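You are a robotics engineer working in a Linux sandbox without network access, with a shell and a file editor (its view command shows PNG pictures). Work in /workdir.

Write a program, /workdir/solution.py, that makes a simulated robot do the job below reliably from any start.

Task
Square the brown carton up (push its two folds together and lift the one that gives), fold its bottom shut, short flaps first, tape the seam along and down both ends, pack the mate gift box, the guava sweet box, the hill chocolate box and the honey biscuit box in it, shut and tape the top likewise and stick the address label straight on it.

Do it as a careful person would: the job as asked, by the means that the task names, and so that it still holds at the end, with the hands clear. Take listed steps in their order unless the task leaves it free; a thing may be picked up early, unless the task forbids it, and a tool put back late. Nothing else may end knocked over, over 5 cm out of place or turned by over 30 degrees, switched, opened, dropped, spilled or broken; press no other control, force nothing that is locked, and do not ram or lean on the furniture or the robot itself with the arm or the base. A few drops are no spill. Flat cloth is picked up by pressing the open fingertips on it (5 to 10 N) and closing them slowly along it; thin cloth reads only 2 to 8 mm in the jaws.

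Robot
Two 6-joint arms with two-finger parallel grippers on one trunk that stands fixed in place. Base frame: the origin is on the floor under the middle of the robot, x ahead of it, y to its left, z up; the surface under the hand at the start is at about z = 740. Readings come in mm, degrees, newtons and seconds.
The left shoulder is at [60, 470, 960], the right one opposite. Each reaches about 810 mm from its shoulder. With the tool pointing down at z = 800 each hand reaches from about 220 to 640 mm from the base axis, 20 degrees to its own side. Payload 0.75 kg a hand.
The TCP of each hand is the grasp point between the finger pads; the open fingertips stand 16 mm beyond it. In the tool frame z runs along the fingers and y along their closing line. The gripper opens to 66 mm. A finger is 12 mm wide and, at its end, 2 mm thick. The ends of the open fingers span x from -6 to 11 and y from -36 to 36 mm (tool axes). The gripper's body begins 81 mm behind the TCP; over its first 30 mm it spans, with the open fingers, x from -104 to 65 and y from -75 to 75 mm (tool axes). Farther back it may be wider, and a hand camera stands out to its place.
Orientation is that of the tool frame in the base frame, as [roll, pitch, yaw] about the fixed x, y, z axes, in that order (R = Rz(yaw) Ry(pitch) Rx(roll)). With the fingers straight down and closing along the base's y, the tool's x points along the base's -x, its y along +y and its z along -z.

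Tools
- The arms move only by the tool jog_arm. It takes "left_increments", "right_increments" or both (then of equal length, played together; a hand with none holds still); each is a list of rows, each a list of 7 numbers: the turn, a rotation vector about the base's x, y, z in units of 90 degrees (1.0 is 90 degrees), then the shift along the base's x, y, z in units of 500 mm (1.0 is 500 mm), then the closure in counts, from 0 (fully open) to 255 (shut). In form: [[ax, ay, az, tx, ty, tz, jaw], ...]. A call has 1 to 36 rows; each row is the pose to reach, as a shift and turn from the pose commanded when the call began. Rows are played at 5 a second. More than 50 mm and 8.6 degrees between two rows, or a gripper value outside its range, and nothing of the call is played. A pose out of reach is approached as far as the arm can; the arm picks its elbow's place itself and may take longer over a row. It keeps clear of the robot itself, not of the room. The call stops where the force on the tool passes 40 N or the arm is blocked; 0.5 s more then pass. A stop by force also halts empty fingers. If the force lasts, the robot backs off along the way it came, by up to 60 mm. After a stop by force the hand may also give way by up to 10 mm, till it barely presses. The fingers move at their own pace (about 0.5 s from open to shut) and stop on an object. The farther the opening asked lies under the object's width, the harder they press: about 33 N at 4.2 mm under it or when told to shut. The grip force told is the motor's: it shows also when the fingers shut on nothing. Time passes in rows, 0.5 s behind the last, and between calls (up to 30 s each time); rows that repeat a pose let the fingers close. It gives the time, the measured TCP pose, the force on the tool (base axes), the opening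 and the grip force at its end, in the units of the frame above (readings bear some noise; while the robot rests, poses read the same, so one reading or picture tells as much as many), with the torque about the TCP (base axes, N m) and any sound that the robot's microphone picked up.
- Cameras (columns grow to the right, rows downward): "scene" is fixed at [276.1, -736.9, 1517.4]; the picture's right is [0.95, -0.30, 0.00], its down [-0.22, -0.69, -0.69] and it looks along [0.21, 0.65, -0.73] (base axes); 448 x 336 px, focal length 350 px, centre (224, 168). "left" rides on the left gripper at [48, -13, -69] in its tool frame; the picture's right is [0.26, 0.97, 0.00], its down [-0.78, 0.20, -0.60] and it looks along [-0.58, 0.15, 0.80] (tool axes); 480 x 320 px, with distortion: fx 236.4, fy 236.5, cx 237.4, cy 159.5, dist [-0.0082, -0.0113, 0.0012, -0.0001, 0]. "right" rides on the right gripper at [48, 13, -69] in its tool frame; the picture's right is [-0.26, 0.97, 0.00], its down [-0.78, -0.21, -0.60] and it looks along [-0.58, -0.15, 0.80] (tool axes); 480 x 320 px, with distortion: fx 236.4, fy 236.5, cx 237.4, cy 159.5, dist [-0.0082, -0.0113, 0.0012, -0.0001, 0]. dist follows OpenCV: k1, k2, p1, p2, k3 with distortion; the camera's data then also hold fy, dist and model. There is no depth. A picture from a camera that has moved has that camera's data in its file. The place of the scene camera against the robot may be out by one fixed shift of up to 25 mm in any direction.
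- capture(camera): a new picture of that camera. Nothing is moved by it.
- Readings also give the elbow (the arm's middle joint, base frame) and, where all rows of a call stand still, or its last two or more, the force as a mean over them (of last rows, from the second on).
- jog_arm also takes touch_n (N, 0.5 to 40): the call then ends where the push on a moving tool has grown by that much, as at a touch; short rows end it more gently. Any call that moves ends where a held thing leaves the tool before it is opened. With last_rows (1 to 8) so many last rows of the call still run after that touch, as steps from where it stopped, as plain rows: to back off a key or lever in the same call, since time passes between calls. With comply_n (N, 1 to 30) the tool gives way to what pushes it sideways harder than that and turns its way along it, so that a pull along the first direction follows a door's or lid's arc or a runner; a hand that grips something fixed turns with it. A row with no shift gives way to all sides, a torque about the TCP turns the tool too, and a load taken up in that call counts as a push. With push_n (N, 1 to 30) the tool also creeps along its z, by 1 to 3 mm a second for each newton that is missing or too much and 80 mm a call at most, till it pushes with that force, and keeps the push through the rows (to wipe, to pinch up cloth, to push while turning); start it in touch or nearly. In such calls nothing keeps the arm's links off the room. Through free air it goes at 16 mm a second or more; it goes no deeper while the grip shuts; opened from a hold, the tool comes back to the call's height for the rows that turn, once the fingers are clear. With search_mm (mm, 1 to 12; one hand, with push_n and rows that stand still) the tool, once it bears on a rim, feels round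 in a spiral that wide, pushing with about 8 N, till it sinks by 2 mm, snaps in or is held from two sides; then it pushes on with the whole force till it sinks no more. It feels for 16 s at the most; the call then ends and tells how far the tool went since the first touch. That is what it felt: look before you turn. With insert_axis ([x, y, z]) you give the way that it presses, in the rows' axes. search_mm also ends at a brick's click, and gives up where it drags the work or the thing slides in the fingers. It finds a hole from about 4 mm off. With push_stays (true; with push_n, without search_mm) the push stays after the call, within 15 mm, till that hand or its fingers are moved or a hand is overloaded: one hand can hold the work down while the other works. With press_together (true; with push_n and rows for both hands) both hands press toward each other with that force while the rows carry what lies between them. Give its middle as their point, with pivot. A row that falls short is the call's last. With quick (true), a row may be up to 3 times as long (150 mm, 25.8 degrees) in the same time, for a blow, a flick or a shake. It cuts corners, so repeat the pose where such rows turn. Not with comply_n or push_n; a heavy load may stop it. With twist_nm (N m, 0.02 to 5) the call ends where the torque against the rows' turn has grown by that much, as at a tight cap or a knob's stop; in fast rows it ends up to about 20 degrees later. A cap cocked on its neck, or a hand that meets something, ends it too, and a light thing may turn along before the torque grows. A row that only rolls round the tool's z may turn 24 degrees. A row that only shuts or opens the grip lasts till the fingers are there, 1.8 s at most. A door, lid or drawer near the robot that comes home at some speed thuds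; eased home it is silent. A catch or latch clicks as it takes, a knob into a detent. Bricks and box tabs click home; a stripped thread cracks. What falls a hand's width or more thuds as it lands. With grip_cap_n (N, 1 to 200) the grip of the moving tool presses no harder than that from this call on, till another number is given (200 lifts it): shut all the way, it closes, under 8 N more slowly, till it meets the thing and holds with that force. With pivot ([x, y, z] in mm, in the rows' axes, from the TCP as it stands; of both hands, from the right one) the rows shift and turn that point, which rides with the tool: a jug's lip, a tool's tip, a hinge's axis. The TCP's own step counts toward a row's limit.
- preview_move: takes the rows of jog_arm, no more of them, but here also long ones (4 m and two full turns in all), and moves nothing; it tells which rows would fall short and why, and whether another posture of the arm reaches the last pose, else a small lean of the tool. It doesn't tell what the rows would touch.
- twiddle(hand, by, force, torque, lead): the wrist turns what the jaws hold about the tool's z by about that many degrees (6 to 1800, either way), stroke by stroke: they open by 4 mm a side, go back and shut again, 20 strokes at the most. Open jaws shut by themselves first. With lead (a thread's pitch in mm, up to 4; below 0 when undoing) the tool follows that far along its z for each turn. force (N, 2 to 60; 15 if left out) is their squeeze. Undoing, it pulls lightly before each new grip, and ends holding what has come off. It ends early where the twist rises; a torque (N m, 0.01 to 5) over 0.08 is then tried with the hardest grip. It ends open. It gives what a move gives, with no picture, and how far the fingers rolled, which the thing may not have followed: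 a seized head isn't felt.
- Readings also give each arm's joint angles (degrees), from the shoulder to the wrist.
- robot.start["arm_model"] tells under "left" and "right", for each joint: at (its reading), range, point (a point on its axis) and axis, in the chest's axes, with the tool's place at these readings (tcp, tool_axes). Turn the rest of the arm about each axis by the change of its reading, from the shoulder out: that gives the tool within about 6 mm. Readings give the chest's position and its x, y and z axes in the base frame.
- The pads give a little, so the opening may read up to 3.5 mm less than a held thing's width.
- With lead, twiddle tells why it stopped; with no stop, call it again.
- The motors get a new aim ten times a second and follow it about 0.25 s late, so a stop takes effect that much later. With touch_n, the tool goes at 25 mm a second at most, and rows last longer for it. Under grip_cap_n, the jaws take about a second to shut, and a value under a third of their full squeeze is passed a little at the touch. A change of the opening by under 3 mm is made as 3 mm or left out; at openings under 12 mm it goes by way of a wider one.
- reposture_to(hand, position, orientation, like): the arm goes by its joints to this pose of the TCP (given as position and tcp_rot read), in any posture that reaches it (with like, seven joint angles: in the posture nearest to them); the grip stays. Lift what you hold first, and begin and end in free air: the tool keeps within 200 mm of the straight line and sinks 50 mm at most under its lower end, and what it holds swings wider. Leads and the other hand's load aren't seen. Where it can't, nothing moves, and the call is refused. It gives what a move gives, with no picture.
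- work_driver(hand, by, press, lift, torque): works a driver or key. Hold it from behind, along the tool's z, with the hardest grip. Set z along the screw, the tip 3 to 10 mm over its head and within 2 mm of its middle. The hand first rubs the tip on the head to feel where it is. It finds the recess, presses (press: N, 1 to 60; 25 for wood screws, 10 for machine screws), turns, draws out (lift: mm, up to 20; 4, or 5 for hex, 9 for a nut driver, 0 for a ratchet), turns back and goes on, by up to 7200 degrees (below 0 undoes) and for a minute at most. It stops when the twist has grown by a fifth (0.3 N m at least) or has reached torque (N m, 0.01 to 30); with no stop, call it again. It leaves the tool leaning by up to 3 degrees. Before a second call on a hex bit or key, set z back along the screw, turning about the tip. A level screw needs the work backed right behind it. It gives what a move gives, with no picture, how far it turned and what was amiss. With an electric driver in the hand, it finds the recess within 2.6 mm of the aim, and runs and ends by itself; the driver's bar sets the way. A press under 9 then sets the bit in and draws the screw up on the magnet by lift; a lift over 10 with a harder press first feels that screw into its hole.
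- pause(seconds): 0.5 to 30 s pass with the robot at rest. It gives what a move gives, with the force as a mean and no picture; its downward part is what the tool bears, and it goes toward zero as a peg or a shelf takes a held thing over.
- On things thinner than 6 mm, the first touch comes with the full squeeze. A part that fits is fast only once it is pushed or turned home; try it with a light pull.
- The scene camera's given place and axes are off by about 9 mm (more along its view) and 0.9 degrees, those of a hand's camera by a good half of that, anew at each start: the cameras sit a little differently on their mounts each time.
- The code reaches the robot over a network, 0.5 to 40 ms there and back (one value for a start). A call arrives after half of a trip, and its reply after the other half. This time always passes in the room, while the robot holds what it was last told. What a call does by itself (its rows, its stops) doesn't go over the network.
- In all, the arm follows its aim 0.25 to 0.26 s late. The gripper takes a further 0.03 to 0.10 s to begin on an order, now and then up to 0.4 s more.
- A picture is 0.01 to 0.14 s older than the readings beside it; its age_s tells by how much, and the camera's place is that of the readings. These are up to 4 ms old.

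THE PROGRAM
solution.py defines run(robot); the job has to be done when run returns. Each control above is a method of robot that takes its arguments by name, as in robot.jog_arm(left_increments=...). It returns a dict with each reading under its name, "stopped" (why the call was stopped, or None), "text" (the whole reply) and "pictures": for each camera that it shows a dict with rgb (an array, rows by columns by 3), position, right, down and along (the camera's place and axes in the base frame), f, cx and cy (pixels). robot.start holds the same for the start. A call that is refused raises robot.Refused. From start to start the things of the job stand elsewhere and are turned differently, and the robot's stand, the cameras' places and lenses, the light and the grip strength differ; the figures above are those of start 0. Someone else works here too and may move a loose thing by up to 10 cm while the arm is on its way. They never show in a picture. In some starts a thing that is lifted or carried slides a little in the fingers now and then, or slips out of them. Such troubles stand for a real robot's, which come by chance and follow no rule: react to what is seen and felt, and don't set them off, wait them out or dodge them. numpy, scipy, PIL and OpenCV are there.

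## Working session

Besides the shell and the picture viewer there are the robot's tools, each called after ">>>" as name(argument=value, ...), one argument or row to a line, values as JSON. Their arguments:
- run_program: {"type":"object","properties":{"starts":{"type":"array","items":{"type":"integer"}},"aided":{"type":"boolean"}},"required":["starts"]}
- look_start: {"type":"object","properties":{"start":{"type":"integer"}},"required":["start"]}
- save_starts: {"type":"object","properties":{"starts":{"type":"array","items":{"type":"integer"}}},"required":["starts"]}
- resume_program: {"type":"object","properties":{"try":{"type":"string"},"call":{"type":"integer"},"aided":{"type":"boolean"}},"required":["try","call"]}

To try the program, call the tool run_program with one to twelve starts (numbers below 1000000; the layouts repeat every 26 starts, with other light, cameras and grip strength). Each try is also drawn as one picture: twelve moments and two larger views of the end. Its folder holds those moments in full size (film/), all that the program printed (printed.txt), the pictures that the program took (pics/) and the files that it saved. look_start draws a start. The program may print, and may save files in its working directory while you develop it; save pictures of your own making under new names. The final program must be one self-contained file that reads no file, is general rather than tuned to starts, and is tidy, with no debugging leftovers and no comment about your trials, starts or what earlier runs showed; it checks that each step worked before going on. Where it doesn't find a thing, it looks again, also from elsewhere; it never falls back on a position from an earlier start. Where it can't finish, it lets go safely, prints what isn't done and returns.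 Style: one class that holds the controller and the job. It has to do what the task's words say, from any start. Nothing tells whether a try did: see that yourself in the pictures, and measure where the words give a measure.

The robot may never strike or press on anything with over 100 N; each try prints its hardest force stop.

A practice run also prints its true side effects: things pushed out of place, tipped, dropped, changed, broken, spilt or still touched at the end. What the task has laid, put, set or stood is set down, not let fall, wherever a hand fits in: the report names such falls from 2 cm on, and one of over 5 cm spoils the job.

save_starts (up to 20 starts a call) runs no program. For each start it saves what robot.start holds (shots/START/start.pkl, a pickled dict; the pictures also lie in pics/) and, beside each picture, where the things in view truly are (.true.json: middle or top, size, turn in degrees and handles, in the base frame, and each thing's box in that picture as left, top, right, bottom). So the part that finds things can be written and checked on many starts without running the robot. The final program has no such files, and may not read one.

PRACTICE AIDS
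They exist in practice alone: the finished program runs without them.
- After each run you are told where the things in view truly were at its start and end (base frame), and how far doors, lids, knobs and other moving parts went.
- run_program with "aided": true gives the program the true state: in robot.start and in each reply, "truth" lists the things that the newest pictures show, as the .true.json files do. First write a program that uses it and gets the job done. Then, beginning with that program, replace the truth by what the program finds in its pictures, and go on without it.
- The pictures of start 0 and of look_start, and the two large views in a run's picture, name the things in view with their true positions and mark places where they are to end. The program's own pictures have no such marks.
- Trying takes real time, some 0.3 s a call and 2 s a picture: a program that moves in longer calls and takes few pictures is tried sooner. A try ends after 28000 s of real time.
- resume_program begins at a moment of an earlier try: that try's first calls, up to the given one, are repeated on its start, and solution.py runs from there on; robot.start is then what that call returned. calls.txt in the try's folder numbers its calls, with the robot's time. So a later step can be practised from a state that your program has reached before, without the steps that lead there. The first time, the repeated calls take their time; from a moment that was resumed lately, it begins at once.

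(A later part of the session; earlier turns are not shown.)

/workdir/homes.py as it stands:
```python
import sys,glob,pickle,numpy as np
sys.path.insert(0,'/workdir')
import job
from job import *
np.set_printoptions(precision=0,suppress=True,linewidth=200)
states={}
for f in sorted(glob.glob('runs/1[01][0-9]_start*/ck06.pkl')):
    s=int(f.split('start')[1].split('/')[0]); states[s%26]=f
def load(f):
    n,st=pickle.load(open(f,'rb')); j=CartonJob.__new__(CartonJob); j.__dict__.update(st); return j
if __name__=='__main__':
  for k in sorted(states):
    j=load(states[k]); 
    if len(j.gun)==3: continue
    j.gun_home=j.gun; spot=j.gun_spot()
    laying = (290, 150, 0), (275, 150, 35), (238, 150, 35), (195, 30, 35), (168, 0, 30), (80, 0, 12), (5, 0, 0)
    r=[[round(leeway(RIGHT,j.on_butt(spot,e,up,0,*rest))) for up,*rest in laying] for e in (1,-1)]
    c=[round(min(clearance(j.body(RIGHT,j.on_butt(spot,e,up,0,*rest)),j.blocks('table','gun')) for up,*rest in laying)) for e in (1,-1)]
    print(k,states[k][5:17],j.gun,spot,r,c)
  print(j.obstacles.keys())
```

```bash
cd /workdir && cat src/g_tape.py
```

```text
    # Taping

    def on_handle(self, place, up, opening):
        """The right hand on the handle of the gun that lies at a place, as it holds it to tape."""
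        return on_gun(HANDLE, *place) + up * Z, turn(Z * place[2]) @ turn(Y * -36) @ turn(X * 180), opening

    def on_butt(self, place, end, up, opening, ahead=0, lean=0):
        """The right hand from above on the end of the handle, with its camera toward the gun's nose or (-1) away."""
        way = heading(place[2])
        return on_gun(BUTT, *place) + up * Z + ahead * way, leaning(end * way, (-way, lean)), opening

    def rolling(self, distance, up, tilt, aside=0):
        """The right hand with the gun's roller at a place by the seam, and its handle raised by `tilt`."""
        middle, along, across = self.frame()
        frame = np.column_stack([-along * cos(tilt) - Z * sin(tilt), Z * cos(tilt) - along * sin(tilt), -across])
        roller = middle + distance * along + (aside + self.gun_aside) * across + (up + 2) * Z
        return roller + frame @ (GUN_GRIP - ROLLER), frame @ turn(Y * self.gun_swing) @ GUN_SAG, 0

    def gun_margin(self, place):
        """Above zero if the hand can take the gun at a place as it must, and its wrist stays bent the usual way."""
        poses = [self.on_handle(place, up, 56) for up in (0, 42, 95, 170)]
        q = np.array([inverse(RIGHT, p) for p in poses])
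        return min(10 * place[3] - 1, q[:, 3].min(), q[:, 4].min() - 8, 152 - q[:, 5].max(), min(leeway(RIGHT, p) for p in poses) - 8,
                   clearance(hull(56) @ poses[0][1].T + poses[0][0], self.blocks('table', 'gun')) / 2)

    def gun_spot(self):
        """The place nearest to the gun's own where the hand takes it well."""
        changes = sorted(itertools.product(range(-40, 101, 10), range(-60, 61, 10), range(-30, 61, 5)), key=lambda c: norm(vec(*c) * (1, 1, 2)))
        spots = (vec(*(self.gun_home[:3] + change), 1) for change in changes)
        return next((spot for spot in spots if self.gun_margin(spot) > 5), self.gun_home)

    def tip_gun(self, views):
        """If the gun is seen to stand on its roll, handle down or up, tips it onto its side; returns whether it did.

        Where the hand has no room for that, it first slides the gun into the open. By choice the hub is left up."""
        def way(side, goal, end, lean):
            rolled = [tips_at(point + ((up - 18) * cos(angle) + 32 * sin(angle)) * Z,
                              turn(nose * side * angle) @ leaning(end * nose, (-nose, lean)), 0)
                      for point, angle in ((foot, 0), (goal, 0), (goal, 20), (goal, 40), (goal, 60))]
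            return [backed(rolled[0], 70, OPEN), backed(rolled[0], 0, OPEN), *rolled, backed(rolled[-1], 0, OPEN), backed(rolled[-1], 70, OPEN)]

        def room(poses):
            return min(leeway_along(RIGHT, poses), *(inverse(RIGHT, p)[4] - 15 for p in poses),
                       *(clearance(self.body(RIGHT, p), self.blocks('gun')) for p in poses))

        handle, score, up = max(((*self.scan(views, 'red', up, (length, 30), range(0, 180, 6), self.tabletop & (self.cells[..., 1] < 0)), up)
                                 for up, length in ((42, 110), (175, 80))), key=lambda found: found[1])
        foot = vec(*handle[:2], TABLE)
        in_line = (np.abs((self.cells - foot) @ turn(Z * handle[2])) < (180, 55, 1)).all(2)
        rolls = (self.floor_map(views, colour, 70).clip(0) * self.tabletop * in_line for colour in ('orange', 'card'))
        roll = next((roll for roll in rolls if roll.sum() * CELL ** 2 > 400), None)  # in the shade tape looks like card
        if score < .6 or roll is None:
            return False
        nose = unit(np.tensordot(roll, self.cells - foot, 2))
        for side, goal in itertools.product((1, -1), np.linspace(foot, vec(*GUN_SPOT, TABLE) - 90 * nose, 3)):
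            poses = max((way(side, goal, end, lean) for end in (1, -1) for lean in (0, 20, 35, -8)), key=room)
            if room(poses) > 0:
                break
        else:
            return False
        self.travel({RIGHT: poses[:1]})
        for pose in poses[1:]:
            self.go(RIGHT, pose, step=15, hold=2)
        self.gun = vec(*(goal + 80 * nose)[:2], 0, 0)
        return True

    def see_gun(self, closely):
        """Finds the gun; returns whether it lies as it was thought to."""
        def seek(views):
            return self.seek_gun(views, self.cells[..., 1] < 0) or len(views) > 2 and self.tip_gun(views)

        before = self.gun
        if closely:
            self.repose(RIGHT, self.on_handle(before, 140, OPEN), False)
        if not (closely and self.seek_gun([self.look(RIGHT)], np.linalg.norm(self.cells[..., :2] - before[:2], axis=2) < 240)):
            self.search(RIGHT, 'tape gun', seek, before)
        return norm(self.gun[:2] - before[:2]) < 25 and abs(wrap(self.gun[2] - before[2])) < 12 and self.gun[3] == before[3] != 0

    def move_gun(self, spot):
        """Slides the gun to a spot; from afar, or from its wrong side, it is lifted till it hangs and laid down there.

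        One that only a leaning hand reaches is just drawn nearer."""
        def reach(place, up, ahead=0, lean=0):
            return min(3, max(leeway(RIGHT, self.on_butt(place, end, up, 0, ahead, lean)) for end in (1, -1)))

        def way(end):
            if not hang:
                return [self.on_butt(place + wrap(spot - place) * k, end, 3, 0, 0, lean) for k in np.linspace(0, 1, 6)]
            laying = (290, 150, 0), (275, 150, 35), (238, 150, 35), (195, 30, 35), (168, 0, 30), (80, 0, 12), (5, 0, 0)
            return [self.on_butt(place, end, 290, 0)] + [self.on_butt(spot, end * place[3], up, 0, *rest) for up, *rest in laying]

        def room(end):
            poses = [self.on_butt(place, end, 0, OPEN, 0, lean)] + way(end)
            return end + min(leeway_along(RIGHT, poses[:2]), leeway_along(RIGHT, poses[2 if hang else 1:]),
                             *(clearance(self.body(RIGHT, p), self.blocks('table', 'gun')) for p in poses))

        place, hang = self.gun, self.gun[3] < 0 or norm(self.gun[:2] - spot[:2]) > 130
        lean = max((0, 20, -20, 40, -40), key=lambda lean: reach(place, 70, lean=lean))
        if lean or hang and reach(place, 290) < 0:
            hang, spot = False, place + (*(110 * unit(GUN_SPOT - on_gun(BUTT, *place)[:2])), 0, 0)
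        elif hang:
            spot = max((spot - (back, 0, 0, 0) for back in range(0, 130, 10)), key=lambda spot: reach(spot, 290, 150))
        for end in sorted((1, -1), key=room, reverse=True):
            self.travel({RIGHT: [self.on_butt(place, end, 70, OPEN, 0, lean)]})
            if not self.go(RIGHT, self.on_butt(place, end, 0, OPEN, 0, lean), step=15):
                break
            self.go(RIGHT, self.on_butt(place, end, 90, OPEN, 0, lean))
        else:
            return
        self.settle([RIGHT], tries=1)
        self.grip([RIGHT], 0, grip_cap_n=14 if hang else 200)
        poses = way(end)
        if self.holds(RIGHT, 23, 3):
            del self.obstacles['gun']
            self.load[RIGHT] = vec(0, 0, 260) + BOX_POINTS * 90 if hang else np.zeros((1, 3))
            if hang and self.has_gun(self.go(RIGHT, poses.pop(0), step=15, hold=3)):
                self.grip([RIGHT], 0, grip_cap_n=200)
                self.has_gun(self.travel({RIGHT: [poses.pop(0)]}, step=30, swing=8))
            if self.has_gun():
                self.go(RIGHT, *poses, step=10, swing=4, hold=1)
            self.load[RIGHT] = np.zeros((0, 3))
            self.note_gun(spot)
        self.grip([RIGHT], OPEN, grip_cap_n=200)
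        self.go(RIGHT, shifted(self.goal[RIGHT], 80 * Z))

    def lift_gun(self):
        """Lifts the gun, at first with a light grip, so that it sags as far as it ever will."""
        def pose(up, opening):
            return self.on_handle(self.gun, up, opening)

        self.go(RIGHT, pose(42, 56))
        self.settle([RIGHT])
        self.go(RIGHT, pose(0, 56), step=15)
        self.settle([RIGHT], tries=1)
        self.grip([RIGHT], 0, grip_cap_n=20)
        lifted = self.holds(RIGHT, 23, 3) and not self.go(RIGHT, *(pose(up, 0) for up in (10, 22, 36, 52, 70, 95, 120, 145, 170)))
        self.grip([RIGHT], 0, grip_cap_n=200)
        if lifted and self.holds(RIGHT, 23, 3):
            self.load[RIGHT] = (GUN_HULL - GUN_GRIP) @ GUN_SAG
            del self.obstacles['gun']
        elif self.holds(RIGHT, 23, 3):
            self.go(RIGHT, pose(0, 0), pose(0, 56), pose(60, 56), step=15)
        else:
            self.go(RIGHT, shifted(self.goal[RIGHT], 0, 56), pose(170, 56))
        return self.has_gun()

    def take_gun(self):
        for _ in range(12):
            handy = self.gun_margin(self.gun) > 0
            if not self.see_gun(handy):
                continue
            if self.gun_home is None:
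                self.gun_home = self.gun
            if not handy:
                self.move_gun(self.gun_spot())
            elif self.lift_gun():
                return
        raise RuntimeError('the tape gun is not to be gripped')

    def has_gun(self, stop=None):
        if stop == 'slip' or not self.holds(RIGHT, 25, 8):
            self.load[RIGHT] = np.zeros((0, 3))
        return len(self.load[RIGHT]) > 0

    def bring_gun(self, pose, left):
        """Carries the gun to pose(), and the left hand to left(); if it has slipped out, it is picked up again.

        The gun is swung close by the robot, clear of what stands along the far side of the table."""
        close_by = vec(290, -450, 1060), turn(Z * -50) @ turn(Y * 70) @ turn(X * 90) @ GUN_SAG, 0
        for _ in range(4):
            if not self.has_gun():
                self.gun = vec(*(self.pose(RIGHT)[0] + self.pose(RIGHT)[1] @ GUN_SAG.T @ -GUN_GRIP)[:2], 0, 0)
                self.go(RIGHT, shifted(self.goal[RIGHT], 50 * Z, OPEN))
                self.see_carton(self.overview())
                self.take_gun()
            if self.has_gun(self.travel({RIGHT: [close_by, pose()], LEFT: [left()]}, step=36, swing=9)):
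                return
        raise RuntimeError('the tape gun keeps slipping out')

    def put_gun(self):
        spot = self.gun_spot()
        for _ in range(3):
            self.bring_gun(lambda: self.on_handle(spot, 130, 0), lambda: self.resting(LEFT))
            if self.has_gun(self.go(RIGHT, self.on_handle(spot, 75, 0))):
                break
        self.go(RIGHT, self.on_handle(spot, 0, 0), step=12, hold=1)
        self.load[RIGHT] = np.zeros((0, 3))
        self.grip([RIGHT], 56)
        self.go(RIGHT, self.on_handle(spot, 110, 56), step=28)
        self.note_gun(spot)
        if norm((spot - self.gun_home) * (1, 1, 1.6, 0)) > 32:
            self.move_gun(self.gun_home)

    def astride(self, up, aside=0):
        """The left hand with a fingertip on each long flap; it is rolled a little, against the give of its wrist."""
        middle, along, across = self.frame()
        return tips_at(middle + 62 * along + aside * across + (up + 2) * Z, turn(along * -1.7) @ leaning(-along, (along, 38)), OPEN)

    def holds_shut(self, aside):
        """Sets the left hand astride the seam; returns whether it then sees both flaps lie flat under its fingers."""
        self.travel({LEFT: [self.astride(75, aside)]})
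        self.go(LEFT, self.astride(40, aside), self.astride(-14, aside), step=15)
        view, (middle, along, across) = self.look(LEFT), self.frame()
        line = vec(*self.tips(LEFT)[:2], middle[2] + 2) - 30 * along + np.linspace(-68 * across, 56 * across, 32)
        shut = np.max([view.masks[colour] for colour in ('card', 'orange', 'red', 'white')], 0)  # also bright or shaded tape
        return self.tips(LEFT)[2] < middle[2] + 20 and sample(shut, self.project(view, line)[None]).mean() > .92

    def beside_seam(self, up):
        """The left hand with both fingertips on the back flap, clear of the tape."""
        middle, along, across = self.frame()
        return tips_at(middle + 20 * along + 70 * across + (up + 2) * Z, leaning(across, (across, 45)), 56)

    def along_seam(self):
        """The left hand where its camera looks along the seam."""
        middle, along, across = self.frame()
        return watching(LEFT, middle + 225 * along + 20 * across + 185 * Z, middle - 45 * along + 10 * Z)

    def sight_gun(self, flaps):
        """Returns how far the gun's aim has to go aside for its roller to be on the seam, and how far aside the carton is seen."""
        view, c, (position, tool, _) = self.look(LEFT), self.carton, self.pose(RIGHT)
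        frame = tool @ GUN_SAG.T @ turn(Y * -self.gun_swing)
        roller = position + frame @ (ROLLER - GUN_GRIP)
        place, _, carton_agrees = self.fit([view], lambda v: [('card', carton_shape(c.rim, *v, 0, *flaps))],
                                           c.place, (12, 12, 4), (20, 12, 6, 4))
        miss, _, gun_agrees = self.fit([view], lambda v: [('orange', tape_shape(roller + frame @ v[:3], frame @ turn(Y * v[3])))],
                                       (0, 0, 0, 0), (6, 6, 20, 3), (28, 16, 8, 4))
        if min(carton_agrees, gun_agrees) < .25:
            return 0, 0
        middle, _, across = self.frame(place)
        aside = (roller + frame @ miss[:3] - middle) @ across
        c.place[2] = (c.place[2] + place[2]) / 2
        middle, _, across = self.frame()
        return (roller - middle) @ across - aside - self.gun_aside, (place - c.place) @ across

    def roll(self, *way, step=10, **options):
        """Takes the gun through places as `rolling` has them; returns the sounds that it made."""
        before = len(self.heard)
        if self.has_gun():
            self.has_gun(self.go(RIGHT, *(self.rolling(*place) for place in way), step=step, swing=4, **options))
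        return self.heard[before:]

    def start_tape(self, low):
        """Presses the roller on the far end till the tape is heard to run off. Returns where it is aimed, or None."""
        self.roll((-166, 20, 82), (-162, -10, 90), step=30)
        sighted = self.gun_aside
        for aim, aside in (-88, 0), (-82, 16), (-82, -16), (-72, 0):
            self.gun_aside = sighted + aside
            self.roll((-157, low, 95), step=30)
            self.roll((aim, low, 100, 10), hold=1)
            if 'rip' in self.roll((aim, low + 27, 100, 10), step=7):
                return aim
            self.roll((-157, low + 27, 92), step=25)
        self.roll((-160, 0, 88), (-168, 45, 74), step=25)
        return None

    def roll_on_top(self, aim):
        """Rolls over the far edge, higher if it catches there, and sets the roller on the middle of the seam.

        The gun tends to swing in the jaws at the edge, and the seam then holds its roller aside till that is lifted."""
        along, on_top = self.frame()[1], (-62, 3, 66)
        self.roll((aim, 0, 100, 8), (aim - 8, 12, 98, 6), (aim - 8, 21, 96, 4), (aim - 8, 8, 90), (-82, 5, 79), on_top, step=8)
        for up in 16, 26, 36:
            if self.lag(RIGHT) @ along > 14:
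                self.roll((-74, up, 68), (-62, up, 66), on_top, step=8)
        self.go(LEFT, self.astride(15), shifted(self.astride(35), 45 * along), self.along_seam(), step=45, swing=8.4, hold=1)
        for _ in range(3):
            swing = np.clip(self.gun_swing + self.sight_gun((90, 90, 90, 90))[0] / GUN_REACH, -10, 10)
            if abs(swing - self.gun_swing) < 2 and self.holds(RIGHT, 23, 2.2):
                self.gun_swing = swing
                break
            self.roll((-84, 35, 66), step=8)
            self.gun_swing = swing
            self.roll((-84, 35, 66), (-84, 35, 66), (-80, 3, 66), step=8)

    def roll_along(self, slack):
        """Rolls along the seam till the roller drops over the near edge.

        Returns where that was, and how much lower than usual the gun had to be aimed."""
        self.go(LEFT, shifted(self.beside_seam(60), 110 * self.frame()[1]), self.beside_seam(35), step=45, swing=8.4)
        self.go(LEFT, self.beside_seam(-14), step=14)
        self.roll((-30, 1 - slack / 3, 60), (40, -2 - slack * 2 / 3, 52), (90, -5 - slack, 40), (112, -5 - slack, 34), step=14)
        levels = [self.lag(RIGHT)[2]]
        for edge in range(122, 175, 7):
            self.roll((edge, -5 - slack, 32), step=7)
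            levels.append(self.lag(RIGHT)[2])
            if levels[-1] > max(levels[0] + 5, 5.5) or levels[-2] > levels[0] + 5:
                break
        return edge, np.clip(-2 - levels[0] - slack, 0, 10)

    def end_tape(self, tab, slack, edge, lower):
        """Rolls down the near end, and raises the handle till the blade cuts. Returns whether it was heard to."""
        low, aim = 26 - tab - lower, 104 - slack
        self.roll((edge, -lower, 26), (edge - 4, 2 - lower, 22), (114, -1 - lower, 22), (aim, -5 - lower, 22), (aim, low, 22), step=7)
        cut = any('snap' in self.roll((aim, up, tilt - 20), (108, up, tilt - 10), (120, up, tilt - 4), (140, up, tilt), step=7)
                  for tilt, up in ((56, low), (66, low), (66, low + 12), (70, low + 18)))
        self.roll((165, -20, 58), (175, 10, 58), (175, 70, 58), (175, 70, 58, -100), step=25)
        return cut

    def lay_tape(self, tab):
        """Rolls tape up the far end, along the seam and down the near end, while the left hand holds the carton.

        Tape only takes where the roller bears hard on the card, so the roller is aimed well into the carton;
        the joints give, and so do the jaws, the weaker the more. Returns whether one whole strip was laid and cut."""
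        self.gun_aside = self.gun_swing = 0
        self.bring_gun(lambda: self.rolling(-168, 45, 74), self.along_seam)
        miss, seen = self.sight_gun(self.carton.flaps)
        self.gun_aside = miss + 7
        if laid := self.holds_shut(5.5 + np.clip(seen / 2, -4, 4)) and (aim := self.start_tape(15 - tab)):
            self.carton.flaps[:] = 90
            self.heard, slack = '', np.clip(.85 * (32 - self.now['right_finger_force']), 0, 10)
            self.roll_on_top(aim)
            ending = self.roll_along(slack)
            whole = 'snap' not in self.heard
            laid = self.end_tape(tab, slack, *ending) and whole
        self.go(LEFT, shifted(self.goal[LEFT], 65 * Z))
        return laid

    def taped(self, view, start, end):
        """The share of a line that is orange in a view: as red as the card beside it, but less blue."""
        points = np.linspace(start, end, 20) + vec(10, -10, -58, 58)[:, None, None] * self.frame()[2]
        shades = np.log(sample(view.rgb, self.project(view, points)) + 8)
        red, _, blue = (shades[:2] - np.median(np.vstack(shades[2:]), 0)).T
        return ((red > -.3) & (red - blue > .14)).any(1).mean()

    def tape_seen(self, hand):
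        """Whether the left hand sees the strip come along the seam and go down the near end, or the right one, down the far end."""
        middle, along, across = self.frame()
        if hand == LEFT:
            poses = [watching(hand, middle + 235 * along + 150 * across + 190 * Z, middle + 50 * along)]
        else:
            poses = [watching(hand, middle - out * along - 190 * across + 130 * Z, middle - 110 * along - 20 * Z, -60)
                     for out in (215, 190, 165)]
        self.travel({hand: [max(poses, key=lambda pose: min(leeway(hand, pose), 5))]})
        view, c = self.look(hand), self.carton
        place = self.fit([view], lambda v: [('card', carton_shape(c.rim, *v, 0, 90, 90, 90, 90))], c.place, (10, 10, 3), (14, 10, 6, 4))[0]
        middle, along, _ = self.frame(place)
        end = middle - SIDE[hand] * (HALF_LENGTH + 2) * along
        lines = [(end - 12 * Z, end - 34 * Z)]
        if hand == LEFT:  # the seam glares from the far end
            lines.append((middle + 20 * along + 2 * Z, middle + 112 * along + 2 * Z))
        return all(self.taped(view, *line) > .72 for line in lines)

    def tape(self, spot, tab):
        self.gun_home = None
        for _ in range(5):
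            self.take_gun()
            taped = self.lay_tape(tab) and self.tape_seen(LEFT)
            try:
                self.put_gun()
            except RuntimeError as trouble:
                if self.has_gun():
                    raise
                print(f'The tape gun is not put back: {trouble}.')
            self.see_carton(self.overview(), self.carton.flaps, (88, 88, 46, 46))
            taped = taped and self.tape_seen(RIGHT)
            self.travel({RIGHT: [self.resting(RIGHT)]})
            if taped:
                return
            self.push_back(spot)
        raise RuntimeError('the tape does not lie all along the seam')
```

```bash
cd /workdir && cat mont.py unaid.py seq.py; for s in 117 120 122; do echo == $s; ls runs/132_start$s/pics | grep png | tr '\n' ' ' | sed 's/.png//g; s/_left/L/g; s/_right/R/g'; echo; done; head -5 runs/132_start122/calls.txt | cut -c1-200
```

```text
import sys,cv2,numpy as np,glob,os
# usage: mont.py cols scale run_start:name ...
cols=int(sys.argv[1]); sc=float(sys.argv[2]); ims=[]
for a in sys.argv[3:]:
    r,n=a.split(':'); run,st=r.split('_')
    n=n.replace('L','_left').replace('R','_right') if n[0].isdigit() else n
    f=glob.glob('/workdir/runs/%s_start%s/%s%s.png'%(run,st,'pics/' if n[0].isdigit() else '',n))[0]
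    i=cv2.imread(f); i=cv2.resize(i,None,fx=sc,fy=sc,interpolation=cv2.INTER_CUBIC if sc>1 else cv2.INTER_AREA)
    cv2.putText(i,st+' '+f.split('/')[-1][:-4],(3,14),cv2.FONT_HERSHEY_SIMPLEX,0.5,(0,255,255),1); ims.append(i)
h=max(i.shape[0] for i in ims); w=max(i.shape[1] for i in ims)
M=np.zeros(((len(ims)+cols-1)//cols*h,cols*w,3),np.uint8)
for k,i in enumerate(ims):
    r,c=divmod(k,cols); M[r*h:r*h+i.shape[0],c*w:c*w+i.shape[1]]=i
cv2.imwrite(os.environ.get('OUT','view/a.png'),M)
import sys,glob,json,pickle; sys.path.insert(0,'/workdir')
import numpy as np, cv2
from homes import *
np.set_printoptions(precision=1)
def mount(hand):
    d=pickle.load(open(sorted(glob.glob('runs/127_start30/v*.pkl'))[HANDS.index(hand)],'rb')); assert d['hand']==hand
    s=d['shot']; p,R,_=d['pose']
    return (vec(*s['position'])-p)@R, R.T@np.column_stack([s['right'],s['down'],s['along']])
M={h:mount(h) for h in HANDS}
def view(j,f,opening=66):
    hand=LEFT if 'left' in f else RIGHT
    s=json.load(open(f[:-4]+'.json')); s['rgb']=cv2.imread(f)[...,::-1].copy()
    A=np.column_stack([s['right'],s['down'],s['along']]); R=A@M[hand][1].T; U,_,V=np.linalg.svd(R); R=U@V
    pose=(vec(*s['position'])-R@M[hand][0],R,opening)
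    return j.view_of(hand,s,inverse(hand,pose),pose)
def pics(run): return sorted(f for f in glob.glob(run+'/pics/*.png') if 'scene' not in f and not f.split('/')[-1].startswith('000'))
def surveyed(run):
    j=load('runs/127_start30/ck00.pkl'); vs=[view(j,f) for f in pics(run)[:10]]; j.study(vs); return j
def pic(j,run,n,opening=66): return view(j,glob.glob(run+'/pics/%03d_*.png'%n)[0],opening)
if __name__=='__main__':
    run='runs/128_start102'; j=surveyed(run); print(j.flat,j.gun,j.label,j.fault)
    j.note_carton(TABLE+2*FLAP+WALL-86,(*BOTTOM_SPOT,0,88,88,46,46))
    for ns in (124,125),(138,139),(194,195),(213,214):
        vs=[pic(j,run,n) for n in ns]
        j.see_carton(vs,(88,88,50,50),(55,55,0,0),(88,88,50,0),(88,88,0,50)); c=j.carton; print(ns,c.place,c.shear,c.flaps)
import sys,glob,json,os,numpy as np
# seq.py RUN starts...: sorts the program's pictures by camera pose and makes montages of the tape, packing and end views
def shots(run,s):
    out=[]
    for f in sorted(glob.glob('/workdir/runs/%s_start%d/pics/*.json'%(run,s))):
        if 'true' in f or 'scene' in f: continue
        d=json.load(open(f)); n=f.split('/')[-1][:-5]
        out.append((n.replace('_left','L').replace('_right','R'),np.array(d['position']),np.array(d['along'])))
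    return out
if __name__=='__main__':
    run=sys.argv[1]; M={k:[] for k in ('bot','top','pack','end','fbot','ftop')}
    for s in map(int,sys.argv[2:]):
        S=shots(run,s); t=[]; last={}
        for i,(n,p,a) in enumerate(S):
            k=''
            if n[-1]=='L' and p[0]<290 and a@(.55,-.74,-.38)>.985: k='bot' if p[2]>1070 else 'top'; last[k]=n
            elif n[-1]=='L' and p[0]<250 and a@(.84,-.48,-.25)>.985:
                k='s' if p[2]>1070 else 'S'
                if k=='S' and 'pack' not in last:
                    o=[m for m,q,b in S[:i] if m[-1]=='L' and b@(.36,-.75,-.55)>.985]; last['pack']=o[-2]
            elif n[-1]=='R' and i>12 and a@(.05,.94,-.34)>.98: k='fbot' if p[2]>1015 else 'ftop'; last[k]=n
            if i>12: t.append(n+(':'+k if k else ''))
        last['end']=S[-1][0]
        for k,n in last.items(): M[k].append('%s_%d:%s'%(run,s,n))
        print(s,' '.join(x if ':' in x else x[-1] for x in t))
    for k,v in M.items(): os.system('OUT=view/%s.png python mont.py 4 .7 %s'%(k,' '.join(v)))
    os.system('OUT=view/all.png python mont.py 6 .62 '+' '.join(x for s in sys.argv[2:8] for k in ('bot','fbot','pack','top','ftop','end') for x in [v for v in M[k] if v.startswith('%s_%s:'%(run,s))] or ['%s_%s:000L'%(run,s)]))
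    if sys.argv[8:]: os.system('OUT=view/all2.png python mont.py 6 .62 '+' '.join(x for s in sys.argv[8:] for k in ('bot','fbot','pack','top','ftop','end') for x in [v for v in M[k] if v.startswith('%s_%s:'%(run,s))] or ['%s_%s:000L'%(run,s)]))
== 117
000L 000R 000_scene 002L 003R 005L 006R 009L 010R 012L 013R 015L 016R 019L 027L 030L 031R 042L 043R 046L 047R 072L 073R 087L 088R 112L 113R 121L 122R 127L 128R 135L 136R 141L 142R 149L 150R 171L 172R 179L 180R 182R 192L 195L 213L 216L 242L 243R 251L 252R 254R 263L 266L 274L 277L 290L 299L 300R 302R 335L 336R 339L 341L 351L 363L 
== 120
000L 000R 000_scene 002L 003R 005L 006R 009L 010R 012L 013R 015L 016R 019L 030L 031R 041L 042R 045L 046R 065L 066R 080L 081R 110L 111R 113R 124R 133L 136L 145L 148L 151L 188L 189R 192R 202R 211L 214L 222L 226L 229L 264L 265R 268R 277R 287L 290L 297L 301L 304L 338L 339R 342R 351R 359L 363L 370L 373L 376L 410L 411R 415R 423R 431L 435L 442L 445L 448L 482L 483R 
== 122
000L 000R 000_scene 002L 003R 005L 006R 009L 010R 012L 013R 015L 016R 019L 031L 042L 053L 054R 063L 064R 066L 067R 089L 090R 104L 105R 132L 133R 135R 146L 149L 158L 161L 164L 190L 191R 194R 206L 209L 217L 220L 223L 248L 249R 252R 264L 268L 275L 279L 303L 304R 307R 317L 320L 327L 331L 334L 361L 362R 365R 374L 377L 385L 388L 411L 412R 
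1 1.5 s jog_arm
2 1.5 s capture
3 1.6 s capture
4 3.5 s jog_arm
5 3.5 s capture
```

```bash
cd /workdir && OUT=view/x.png python mont.py 5 .8 132_120:133L 132_120:136L 132_120:145L 132_120:148L 132_120:151L 132_120:211L 132_120:214L 132_120:222L 132_120:226L 132_120:229L 132_120:188L 132_120:264L 132_120:359L 132_120:363L 132_120:482L; OUT=view/y.png python mont.py 5 .8 132_122:146L 132_122:149L 132_122:158L 132_122:161L 132_122:164L 132_122:206L 132_122:209L 132_122:217L 132_122:220L 132_122:223L 132_122:190L 132_122:248L 132_122:264L 132_122:268L 132_122:411L; sed -n '131,190p' runs/132_start120/calls.txt | tr '\n' ';' | sed 's/ s / /g; s/jog_arm//g'; echo; sed -n '144,192p' runs/132_start122/calls.txt | tr '\n' ';' | sed 's/ s / /g; s/jog_arm//g'
```

```text
131 213.8 ;132 214.5 ;133 215.3 ;134 216.0 ;135 216.7 ;136 217.4 ;137 218.2 ;138 222.7 ;139 226.5 ;140 229.2 ;141 232.5 ;142 235.5 ;143 238.6 ;144 239.8 ;145 248.4 ;146 249.9 ;147 250.8 ;148 252.9 ;149 253.9 ;150 255.2 ;151 258.4 ;152 260.0 ;153 260.9 ;154 263.8 ;155 264.9 ;156 266.1 ;157 268.0 ;158 268.0 capture;159 268.1 capture;160 270.2 ;161 271.9 ;162 272.0 capture;163 274.6 ;164 276.2 ;165 276.9 ;166 278.1 ;167 281.0 ;168 282.1 ;169 283.3 ;170 286.6 ;171 286.6 capture;172 288.2 ;173 289.6 ;174 290.5 ;175 292.8 ;176 293.5 ;177 301.4 ;178 302.5 ;179 302.5 capture;180 305.4 ;181 307.3 ;182 307.3 capture;183 309.1 ;184 310.0 ;185 311.9 ;186 313.3 ;187 319.0 ;188 324.0 ;189 324.0 capture;190 325.6 ;
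144 221.7 ;145 222.4 ;146 226.6 ;147 230.3 ;148 233.2 ;149 236.3 ;150 239.2 ;151 240.4 ;152 248.3 ;153 250.2 ;154 251.1 ;155 253.3 ;156 254.2 ;157 255.5 ;158 259.3 ;159 259.3 capture;160 259.4 capture;161 261.1 ;162 264.6 ;163 264.6 capture;164 266.2 ;165 266.9 ;166 267.7 ;167 268.8 ;168 269.7 ;169 272.0 ;170 272.7 ;171 280.6 ;172 282.1 ;173 282.1 capture;174 285.1 ;175 287.2 ;176 287.2 capture;177 289.0 ;178 289.9 ;179 291.8 ;180 293.1 ;181 298.9 ;182 304.0 ;183 304.0 capture;184 305.7 ;185 307.6 ;186 307.6 capture;187 309.2 ;188 311.2 ;189 311.2 capture;190 314.2 ;191 315.6 ;192 320.9 ;
```

View /workdir/view/x.png

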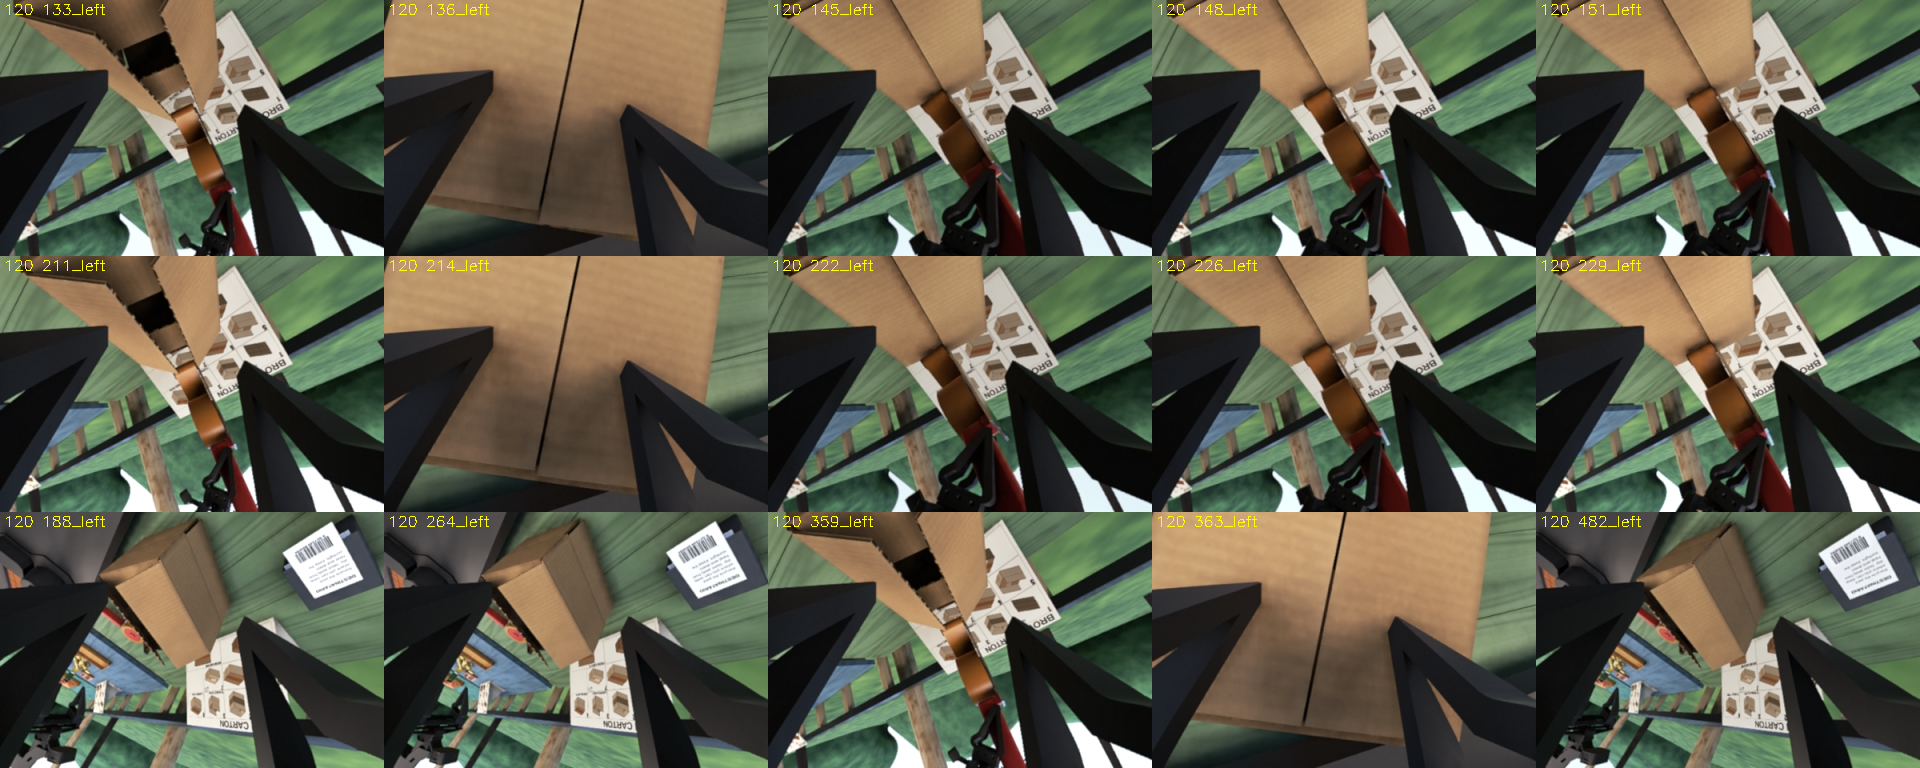

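View /workdir/view/y.png

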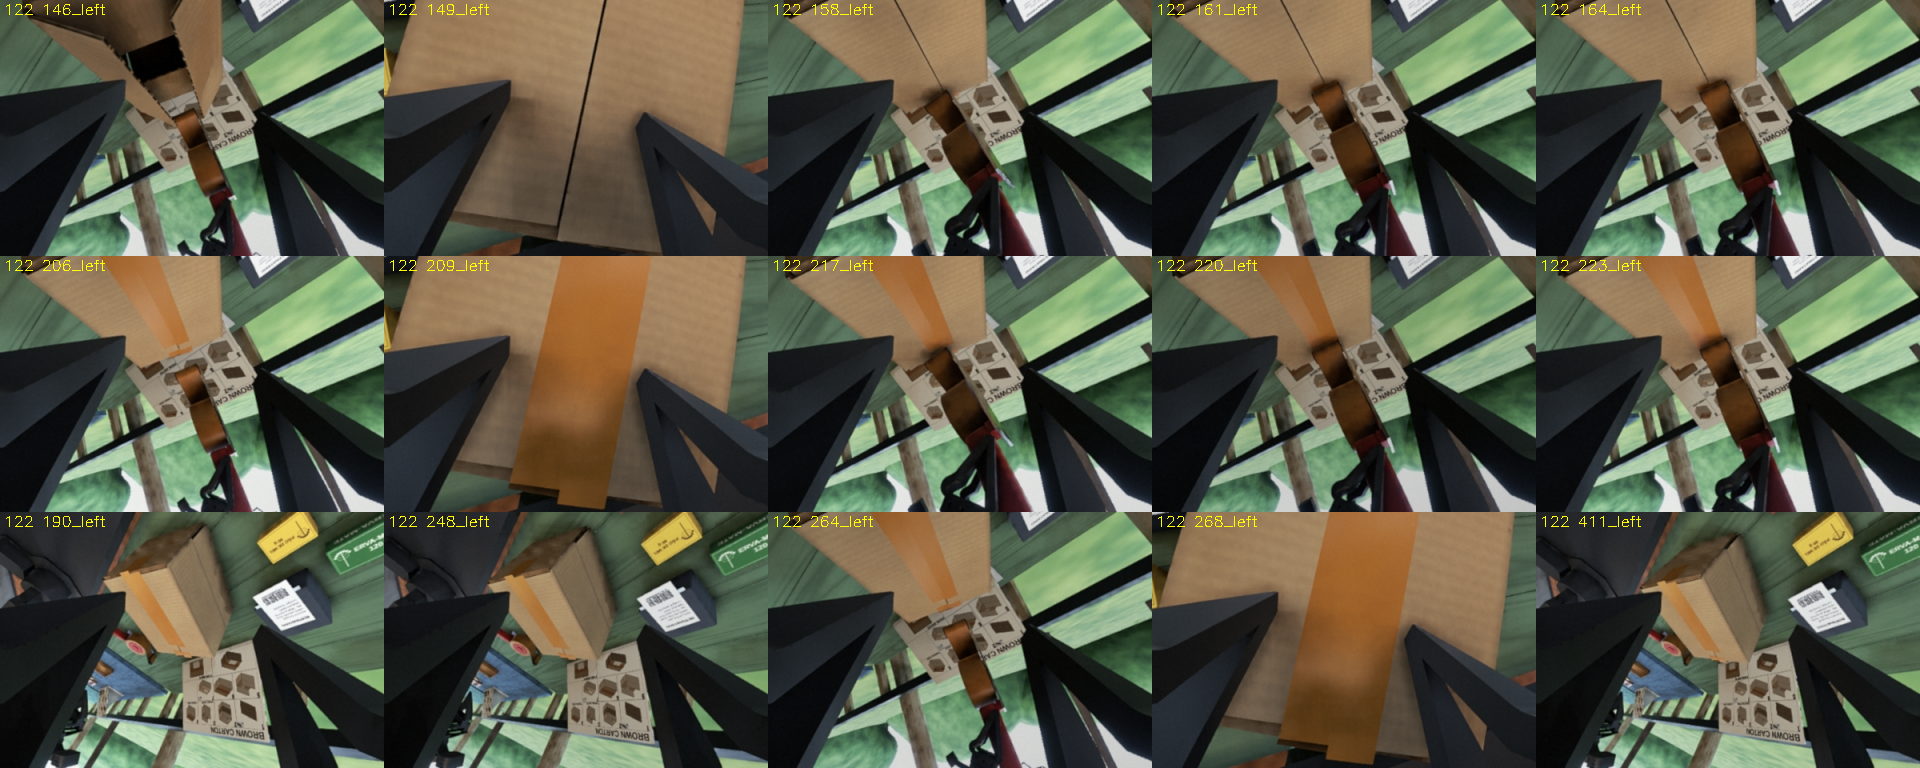

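```bash
cd /workdir; diff <(sed -n '/def astride/,/# Turning the carton over/p' job_119.py) <(sed -n '/def astride/,/# Turning the carton over/p' job_132.py); echo ======; diff <(sed -n '/def lift_gun/,/def put_gun/p' job_119.py) <(sed -n '/def lift_gun/,/def put_gun/p' job_132.py); echo =====; diff <(sed -n '/# Moving/,/# Seeing/p' job_119.py | head -230) <(sed -n '/# Moving/,/# Seeing/p' job_132.py | head -230) | head -60; cat runs/132_start120/pics/145_left.json | head -c 900; ls runs/132_start120
```

```text
5a6,14
>     def holds_shut(self, aside):
>         """Sets the left hand astride the seam; returns whether it then sees both flaps lie flat under its fingers."""
>         self.travel({LEFT: [self.astride(75, aside)]})
>         self.go(LEFT, self.astride(40, aside), self.astride(-14, aside), step=15)
>         view, (middle, along, across) = self.look(LEFT), self.frame()
>         line = vec(*self.tips(LEFT)[:2], middle[2] + 2) - 30 * along + np.linspace(-68 * across, 56 * across, 32)
>         shut = np.max([view.masks[colour] for colour in ('card', 'orange', 'red', 'white')], 0)  # also bright or shaded tape
>         return self.tips(LEFT)[2] < middle[2] + 20 and sample(shut, self.project(view, line)[None]).mean() > .92
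> 
105,109c114,116
<         self.gun_aside, aside = miss + 7, 2 + np.clip(seen / 2, -4, 4)
<         self.travel({LEFT: [self.astride(75, aside)]})
<         self.go(LEFT, self.astride(40, aside), self.astride(-14, aside), step=15)
<         laid = self.tips(LEFT)[2] < self.carton.rim + 20 and abs(self.lag(LEFT) @ self.frame()[2]) < 12
<         if laid := laid and (aim := self.start_tape(15 - tab)):
---
>         self.gun_aside = miss + 7
>         if laid := self.holds_shut(5.5 + np.clip(seen / 2, -4, 4)) and (aim := self.start_tape(15 - tab)):
>             self.carton.flaps[:] = 90
125,126c132,133
<     def tape_seen(self):
<         """Whether the strip is seen to come along the seam and to go down the near end; farther off it glares."""
---
>     def tape_seen(self, hand):
>         """Whether the left hand sees the strip come along the seam and go down the near end, or the right one, down the far end."""
128,129c135,141
<         self.travel({LEFT: [watching(LEFT, middle + 235 * along + 150 * across + 190 * Z, middle + 50 * along)]})
<         view, c = self.look(LEFT), self.carton
---
>         if hand == LEFT:
>             poses = [watching(hand, middle + 235 * along + 150 * across + 190 * Z, middle + 50 * along)]
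>         else:
>             poses = [watching(hand, middle - out * along - 190 * across + 130 * Z, middle - 110 * along - 20 * Z, -60)
>                      for out in (215, 190, 165)]
>         self.travel({hand: [max(poses, key=lambda pose: min(leeway(hand, pose), 5))]})
>         view, c = self.look(hand), self.carton
132,134c144,148
<         end = middle + (HALF_LENGTH + 2) * along
<         shares = self.taped(view, middle + 20 * along + 2 * Z, middle + 112 * along + 2 * Z), self.taped(view, end - 12 * Z, end - 34 * Z)
<         return min(shares) > .72
---
>         end = middle - SIDE[hand] * (HALF_LENGTH + 2) * along
>         lines = [(end - 12 * Z, end - 34 * Z)]
>         if hand == LEFT:  # the seam glares from the far end
>             lines.append((middle + 20 * along + 2 * Z, middle + 112 * along + 2 * Z))
>         return all(self.taped(view, *line) > .72 for line in lines)
140c154
<             taped = self.lay_tape(tab) and self.tape_seen()
---
>             taped = self.lay_tape(tab) and self.tape_seen(LEFT)
147c161,163
<             self.see_carton(self.overview(), (90, 90, 90, 90), self.carton.flaps)
---
>             self.see_carton(self.overview(), self.carton.flaps, (88, 88, 46, 46))
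>             taped = taped and self.tape_seen(RIGHT)
>             self.travel({RIGHT: [self.resting(RIGHT)]})
======
=====
178c178
<     def travel(self, ways, step=75, swing=16, hold=1):
---
>     def travel(self, ways, step=75, swing=16, hold=1, tries=2):
199a200,201
>         if stop == 'jam' and not self.now['stopped'] and tries > 1:  # it only fell short: plan anew from where it is
>             return self.travel(ways, step, swing, hold, tries - 1)
213,216c215,226
<         aim = shifted(self.corrected(hand, pose, -1, flipped), 0, self.aim[hand][2])
<         self.now = self.robot.reposture_to(
<             hand=hand, position=aim[0].tolist(), like=np.insert(inverse(hand, aim, flipped), 2, 0).tolist(),
<             orientation=Rotation.from_matrix(aim[1]).as_euler('xyz', degrees=True).tolist())
---
>         away = vec(-15, -SIDE[hand] * 35, 45)
>         for attempt in range(3):
>             aim = shifted(self.corrected(hand, shifted(pose, away * attempt), -1, flipped), 0, self.aim[hand][2])
>             try:
>                 self.now = self.robot.reposture_to(
>                     hand=hand, position=aim[0].tolist(), like=np.insert(inverse(hand, aim, flipped), 2, 0).tolist(),
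>                     orientation=Rotation.from_matrix(aim[1]).as_euler('xyz', degrees=True).tolist())
>                 break
>             except self.robot.Refused:
>                 self.go(hand, shifted(self.goal[hand], away))
>         else:
>             raise RuntimeError(f'the {hand} wrist finds no way to bend over')
221,226d230
<         self.owed.pop(hand, None)
< 
<     def resting(self, hand):
<         return watching(hand, vec(300, -SIDE[hand] * 330 - 70, 1180), vec(345, -90, 845))
< 
<     # Seeing
{"position": [166.1, 21.1, 1107.1], "right": [0.5804, 0.7486, 0.3206], "down": [0.1257, -0.4712, 0.8731], "along": [0.8046, -0.4664, -0.3675], "f": 236.4, "cx": 237.4, "cy": 159.5, "fy": 236.5, "dist": [-0.0082, -0.0113, 0.0012, -0.0001, 0], "model": "radial", "age_s": 0.051}calls.txt
film
film.png
pics
printed.txt
solution.py
```

```bash
cd /workdir && OUT=view/x.png python mont.py 4 1 132_117:299L 132_117:335L 132_117:336R 132_117:339L 132_117:341L 132_117:351L 132_117:363L 132_117:290L; tail -42 runs/132_start117/calls.txt | tr '\n' ';' | sed 's/ s / /g; s/jog_arm//g'; ls runs/132_start117/film
```

```text
288 491.4 ;289 492.9 ;290 494.4 ;291 495.8 ;292 497.6 ;293 497.6 capture;294 497.7 capture;295 501.4 ;296 501.4 capture;297 505.2 ;298 505.2 capture;299 506.5 ;300 507.2 ;301 508.3 ;302 509.6 ;303 510.9 ;304 512.3 ;305 513.2 ;306 514.3 ;307 517.7 ;308 517.7 capture;309 518.9 ;310 520.0 ;311 521.3 ;312 524.5 ;313 526.2 ;314 527.0 ;315 529.1 ;316 529.8 ;317 532.1 ;318 534.1 ;319 534.1 capture;320 535.3 ;321 536.6 ;322 537.9 ;323 540.9 ;324 542.6 ;325 543.3 ;326 545.6 ;327 547.0 ;328 547.7 ;329 549.0 ;00_0s.png
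01_29s.png
02_52s.png
03_77s.png
04_106s.png
05_136s.png
06_182s.png
07_227s.png
08_282s.png
09_356s.png
10_452s.png
11_549s.png
```

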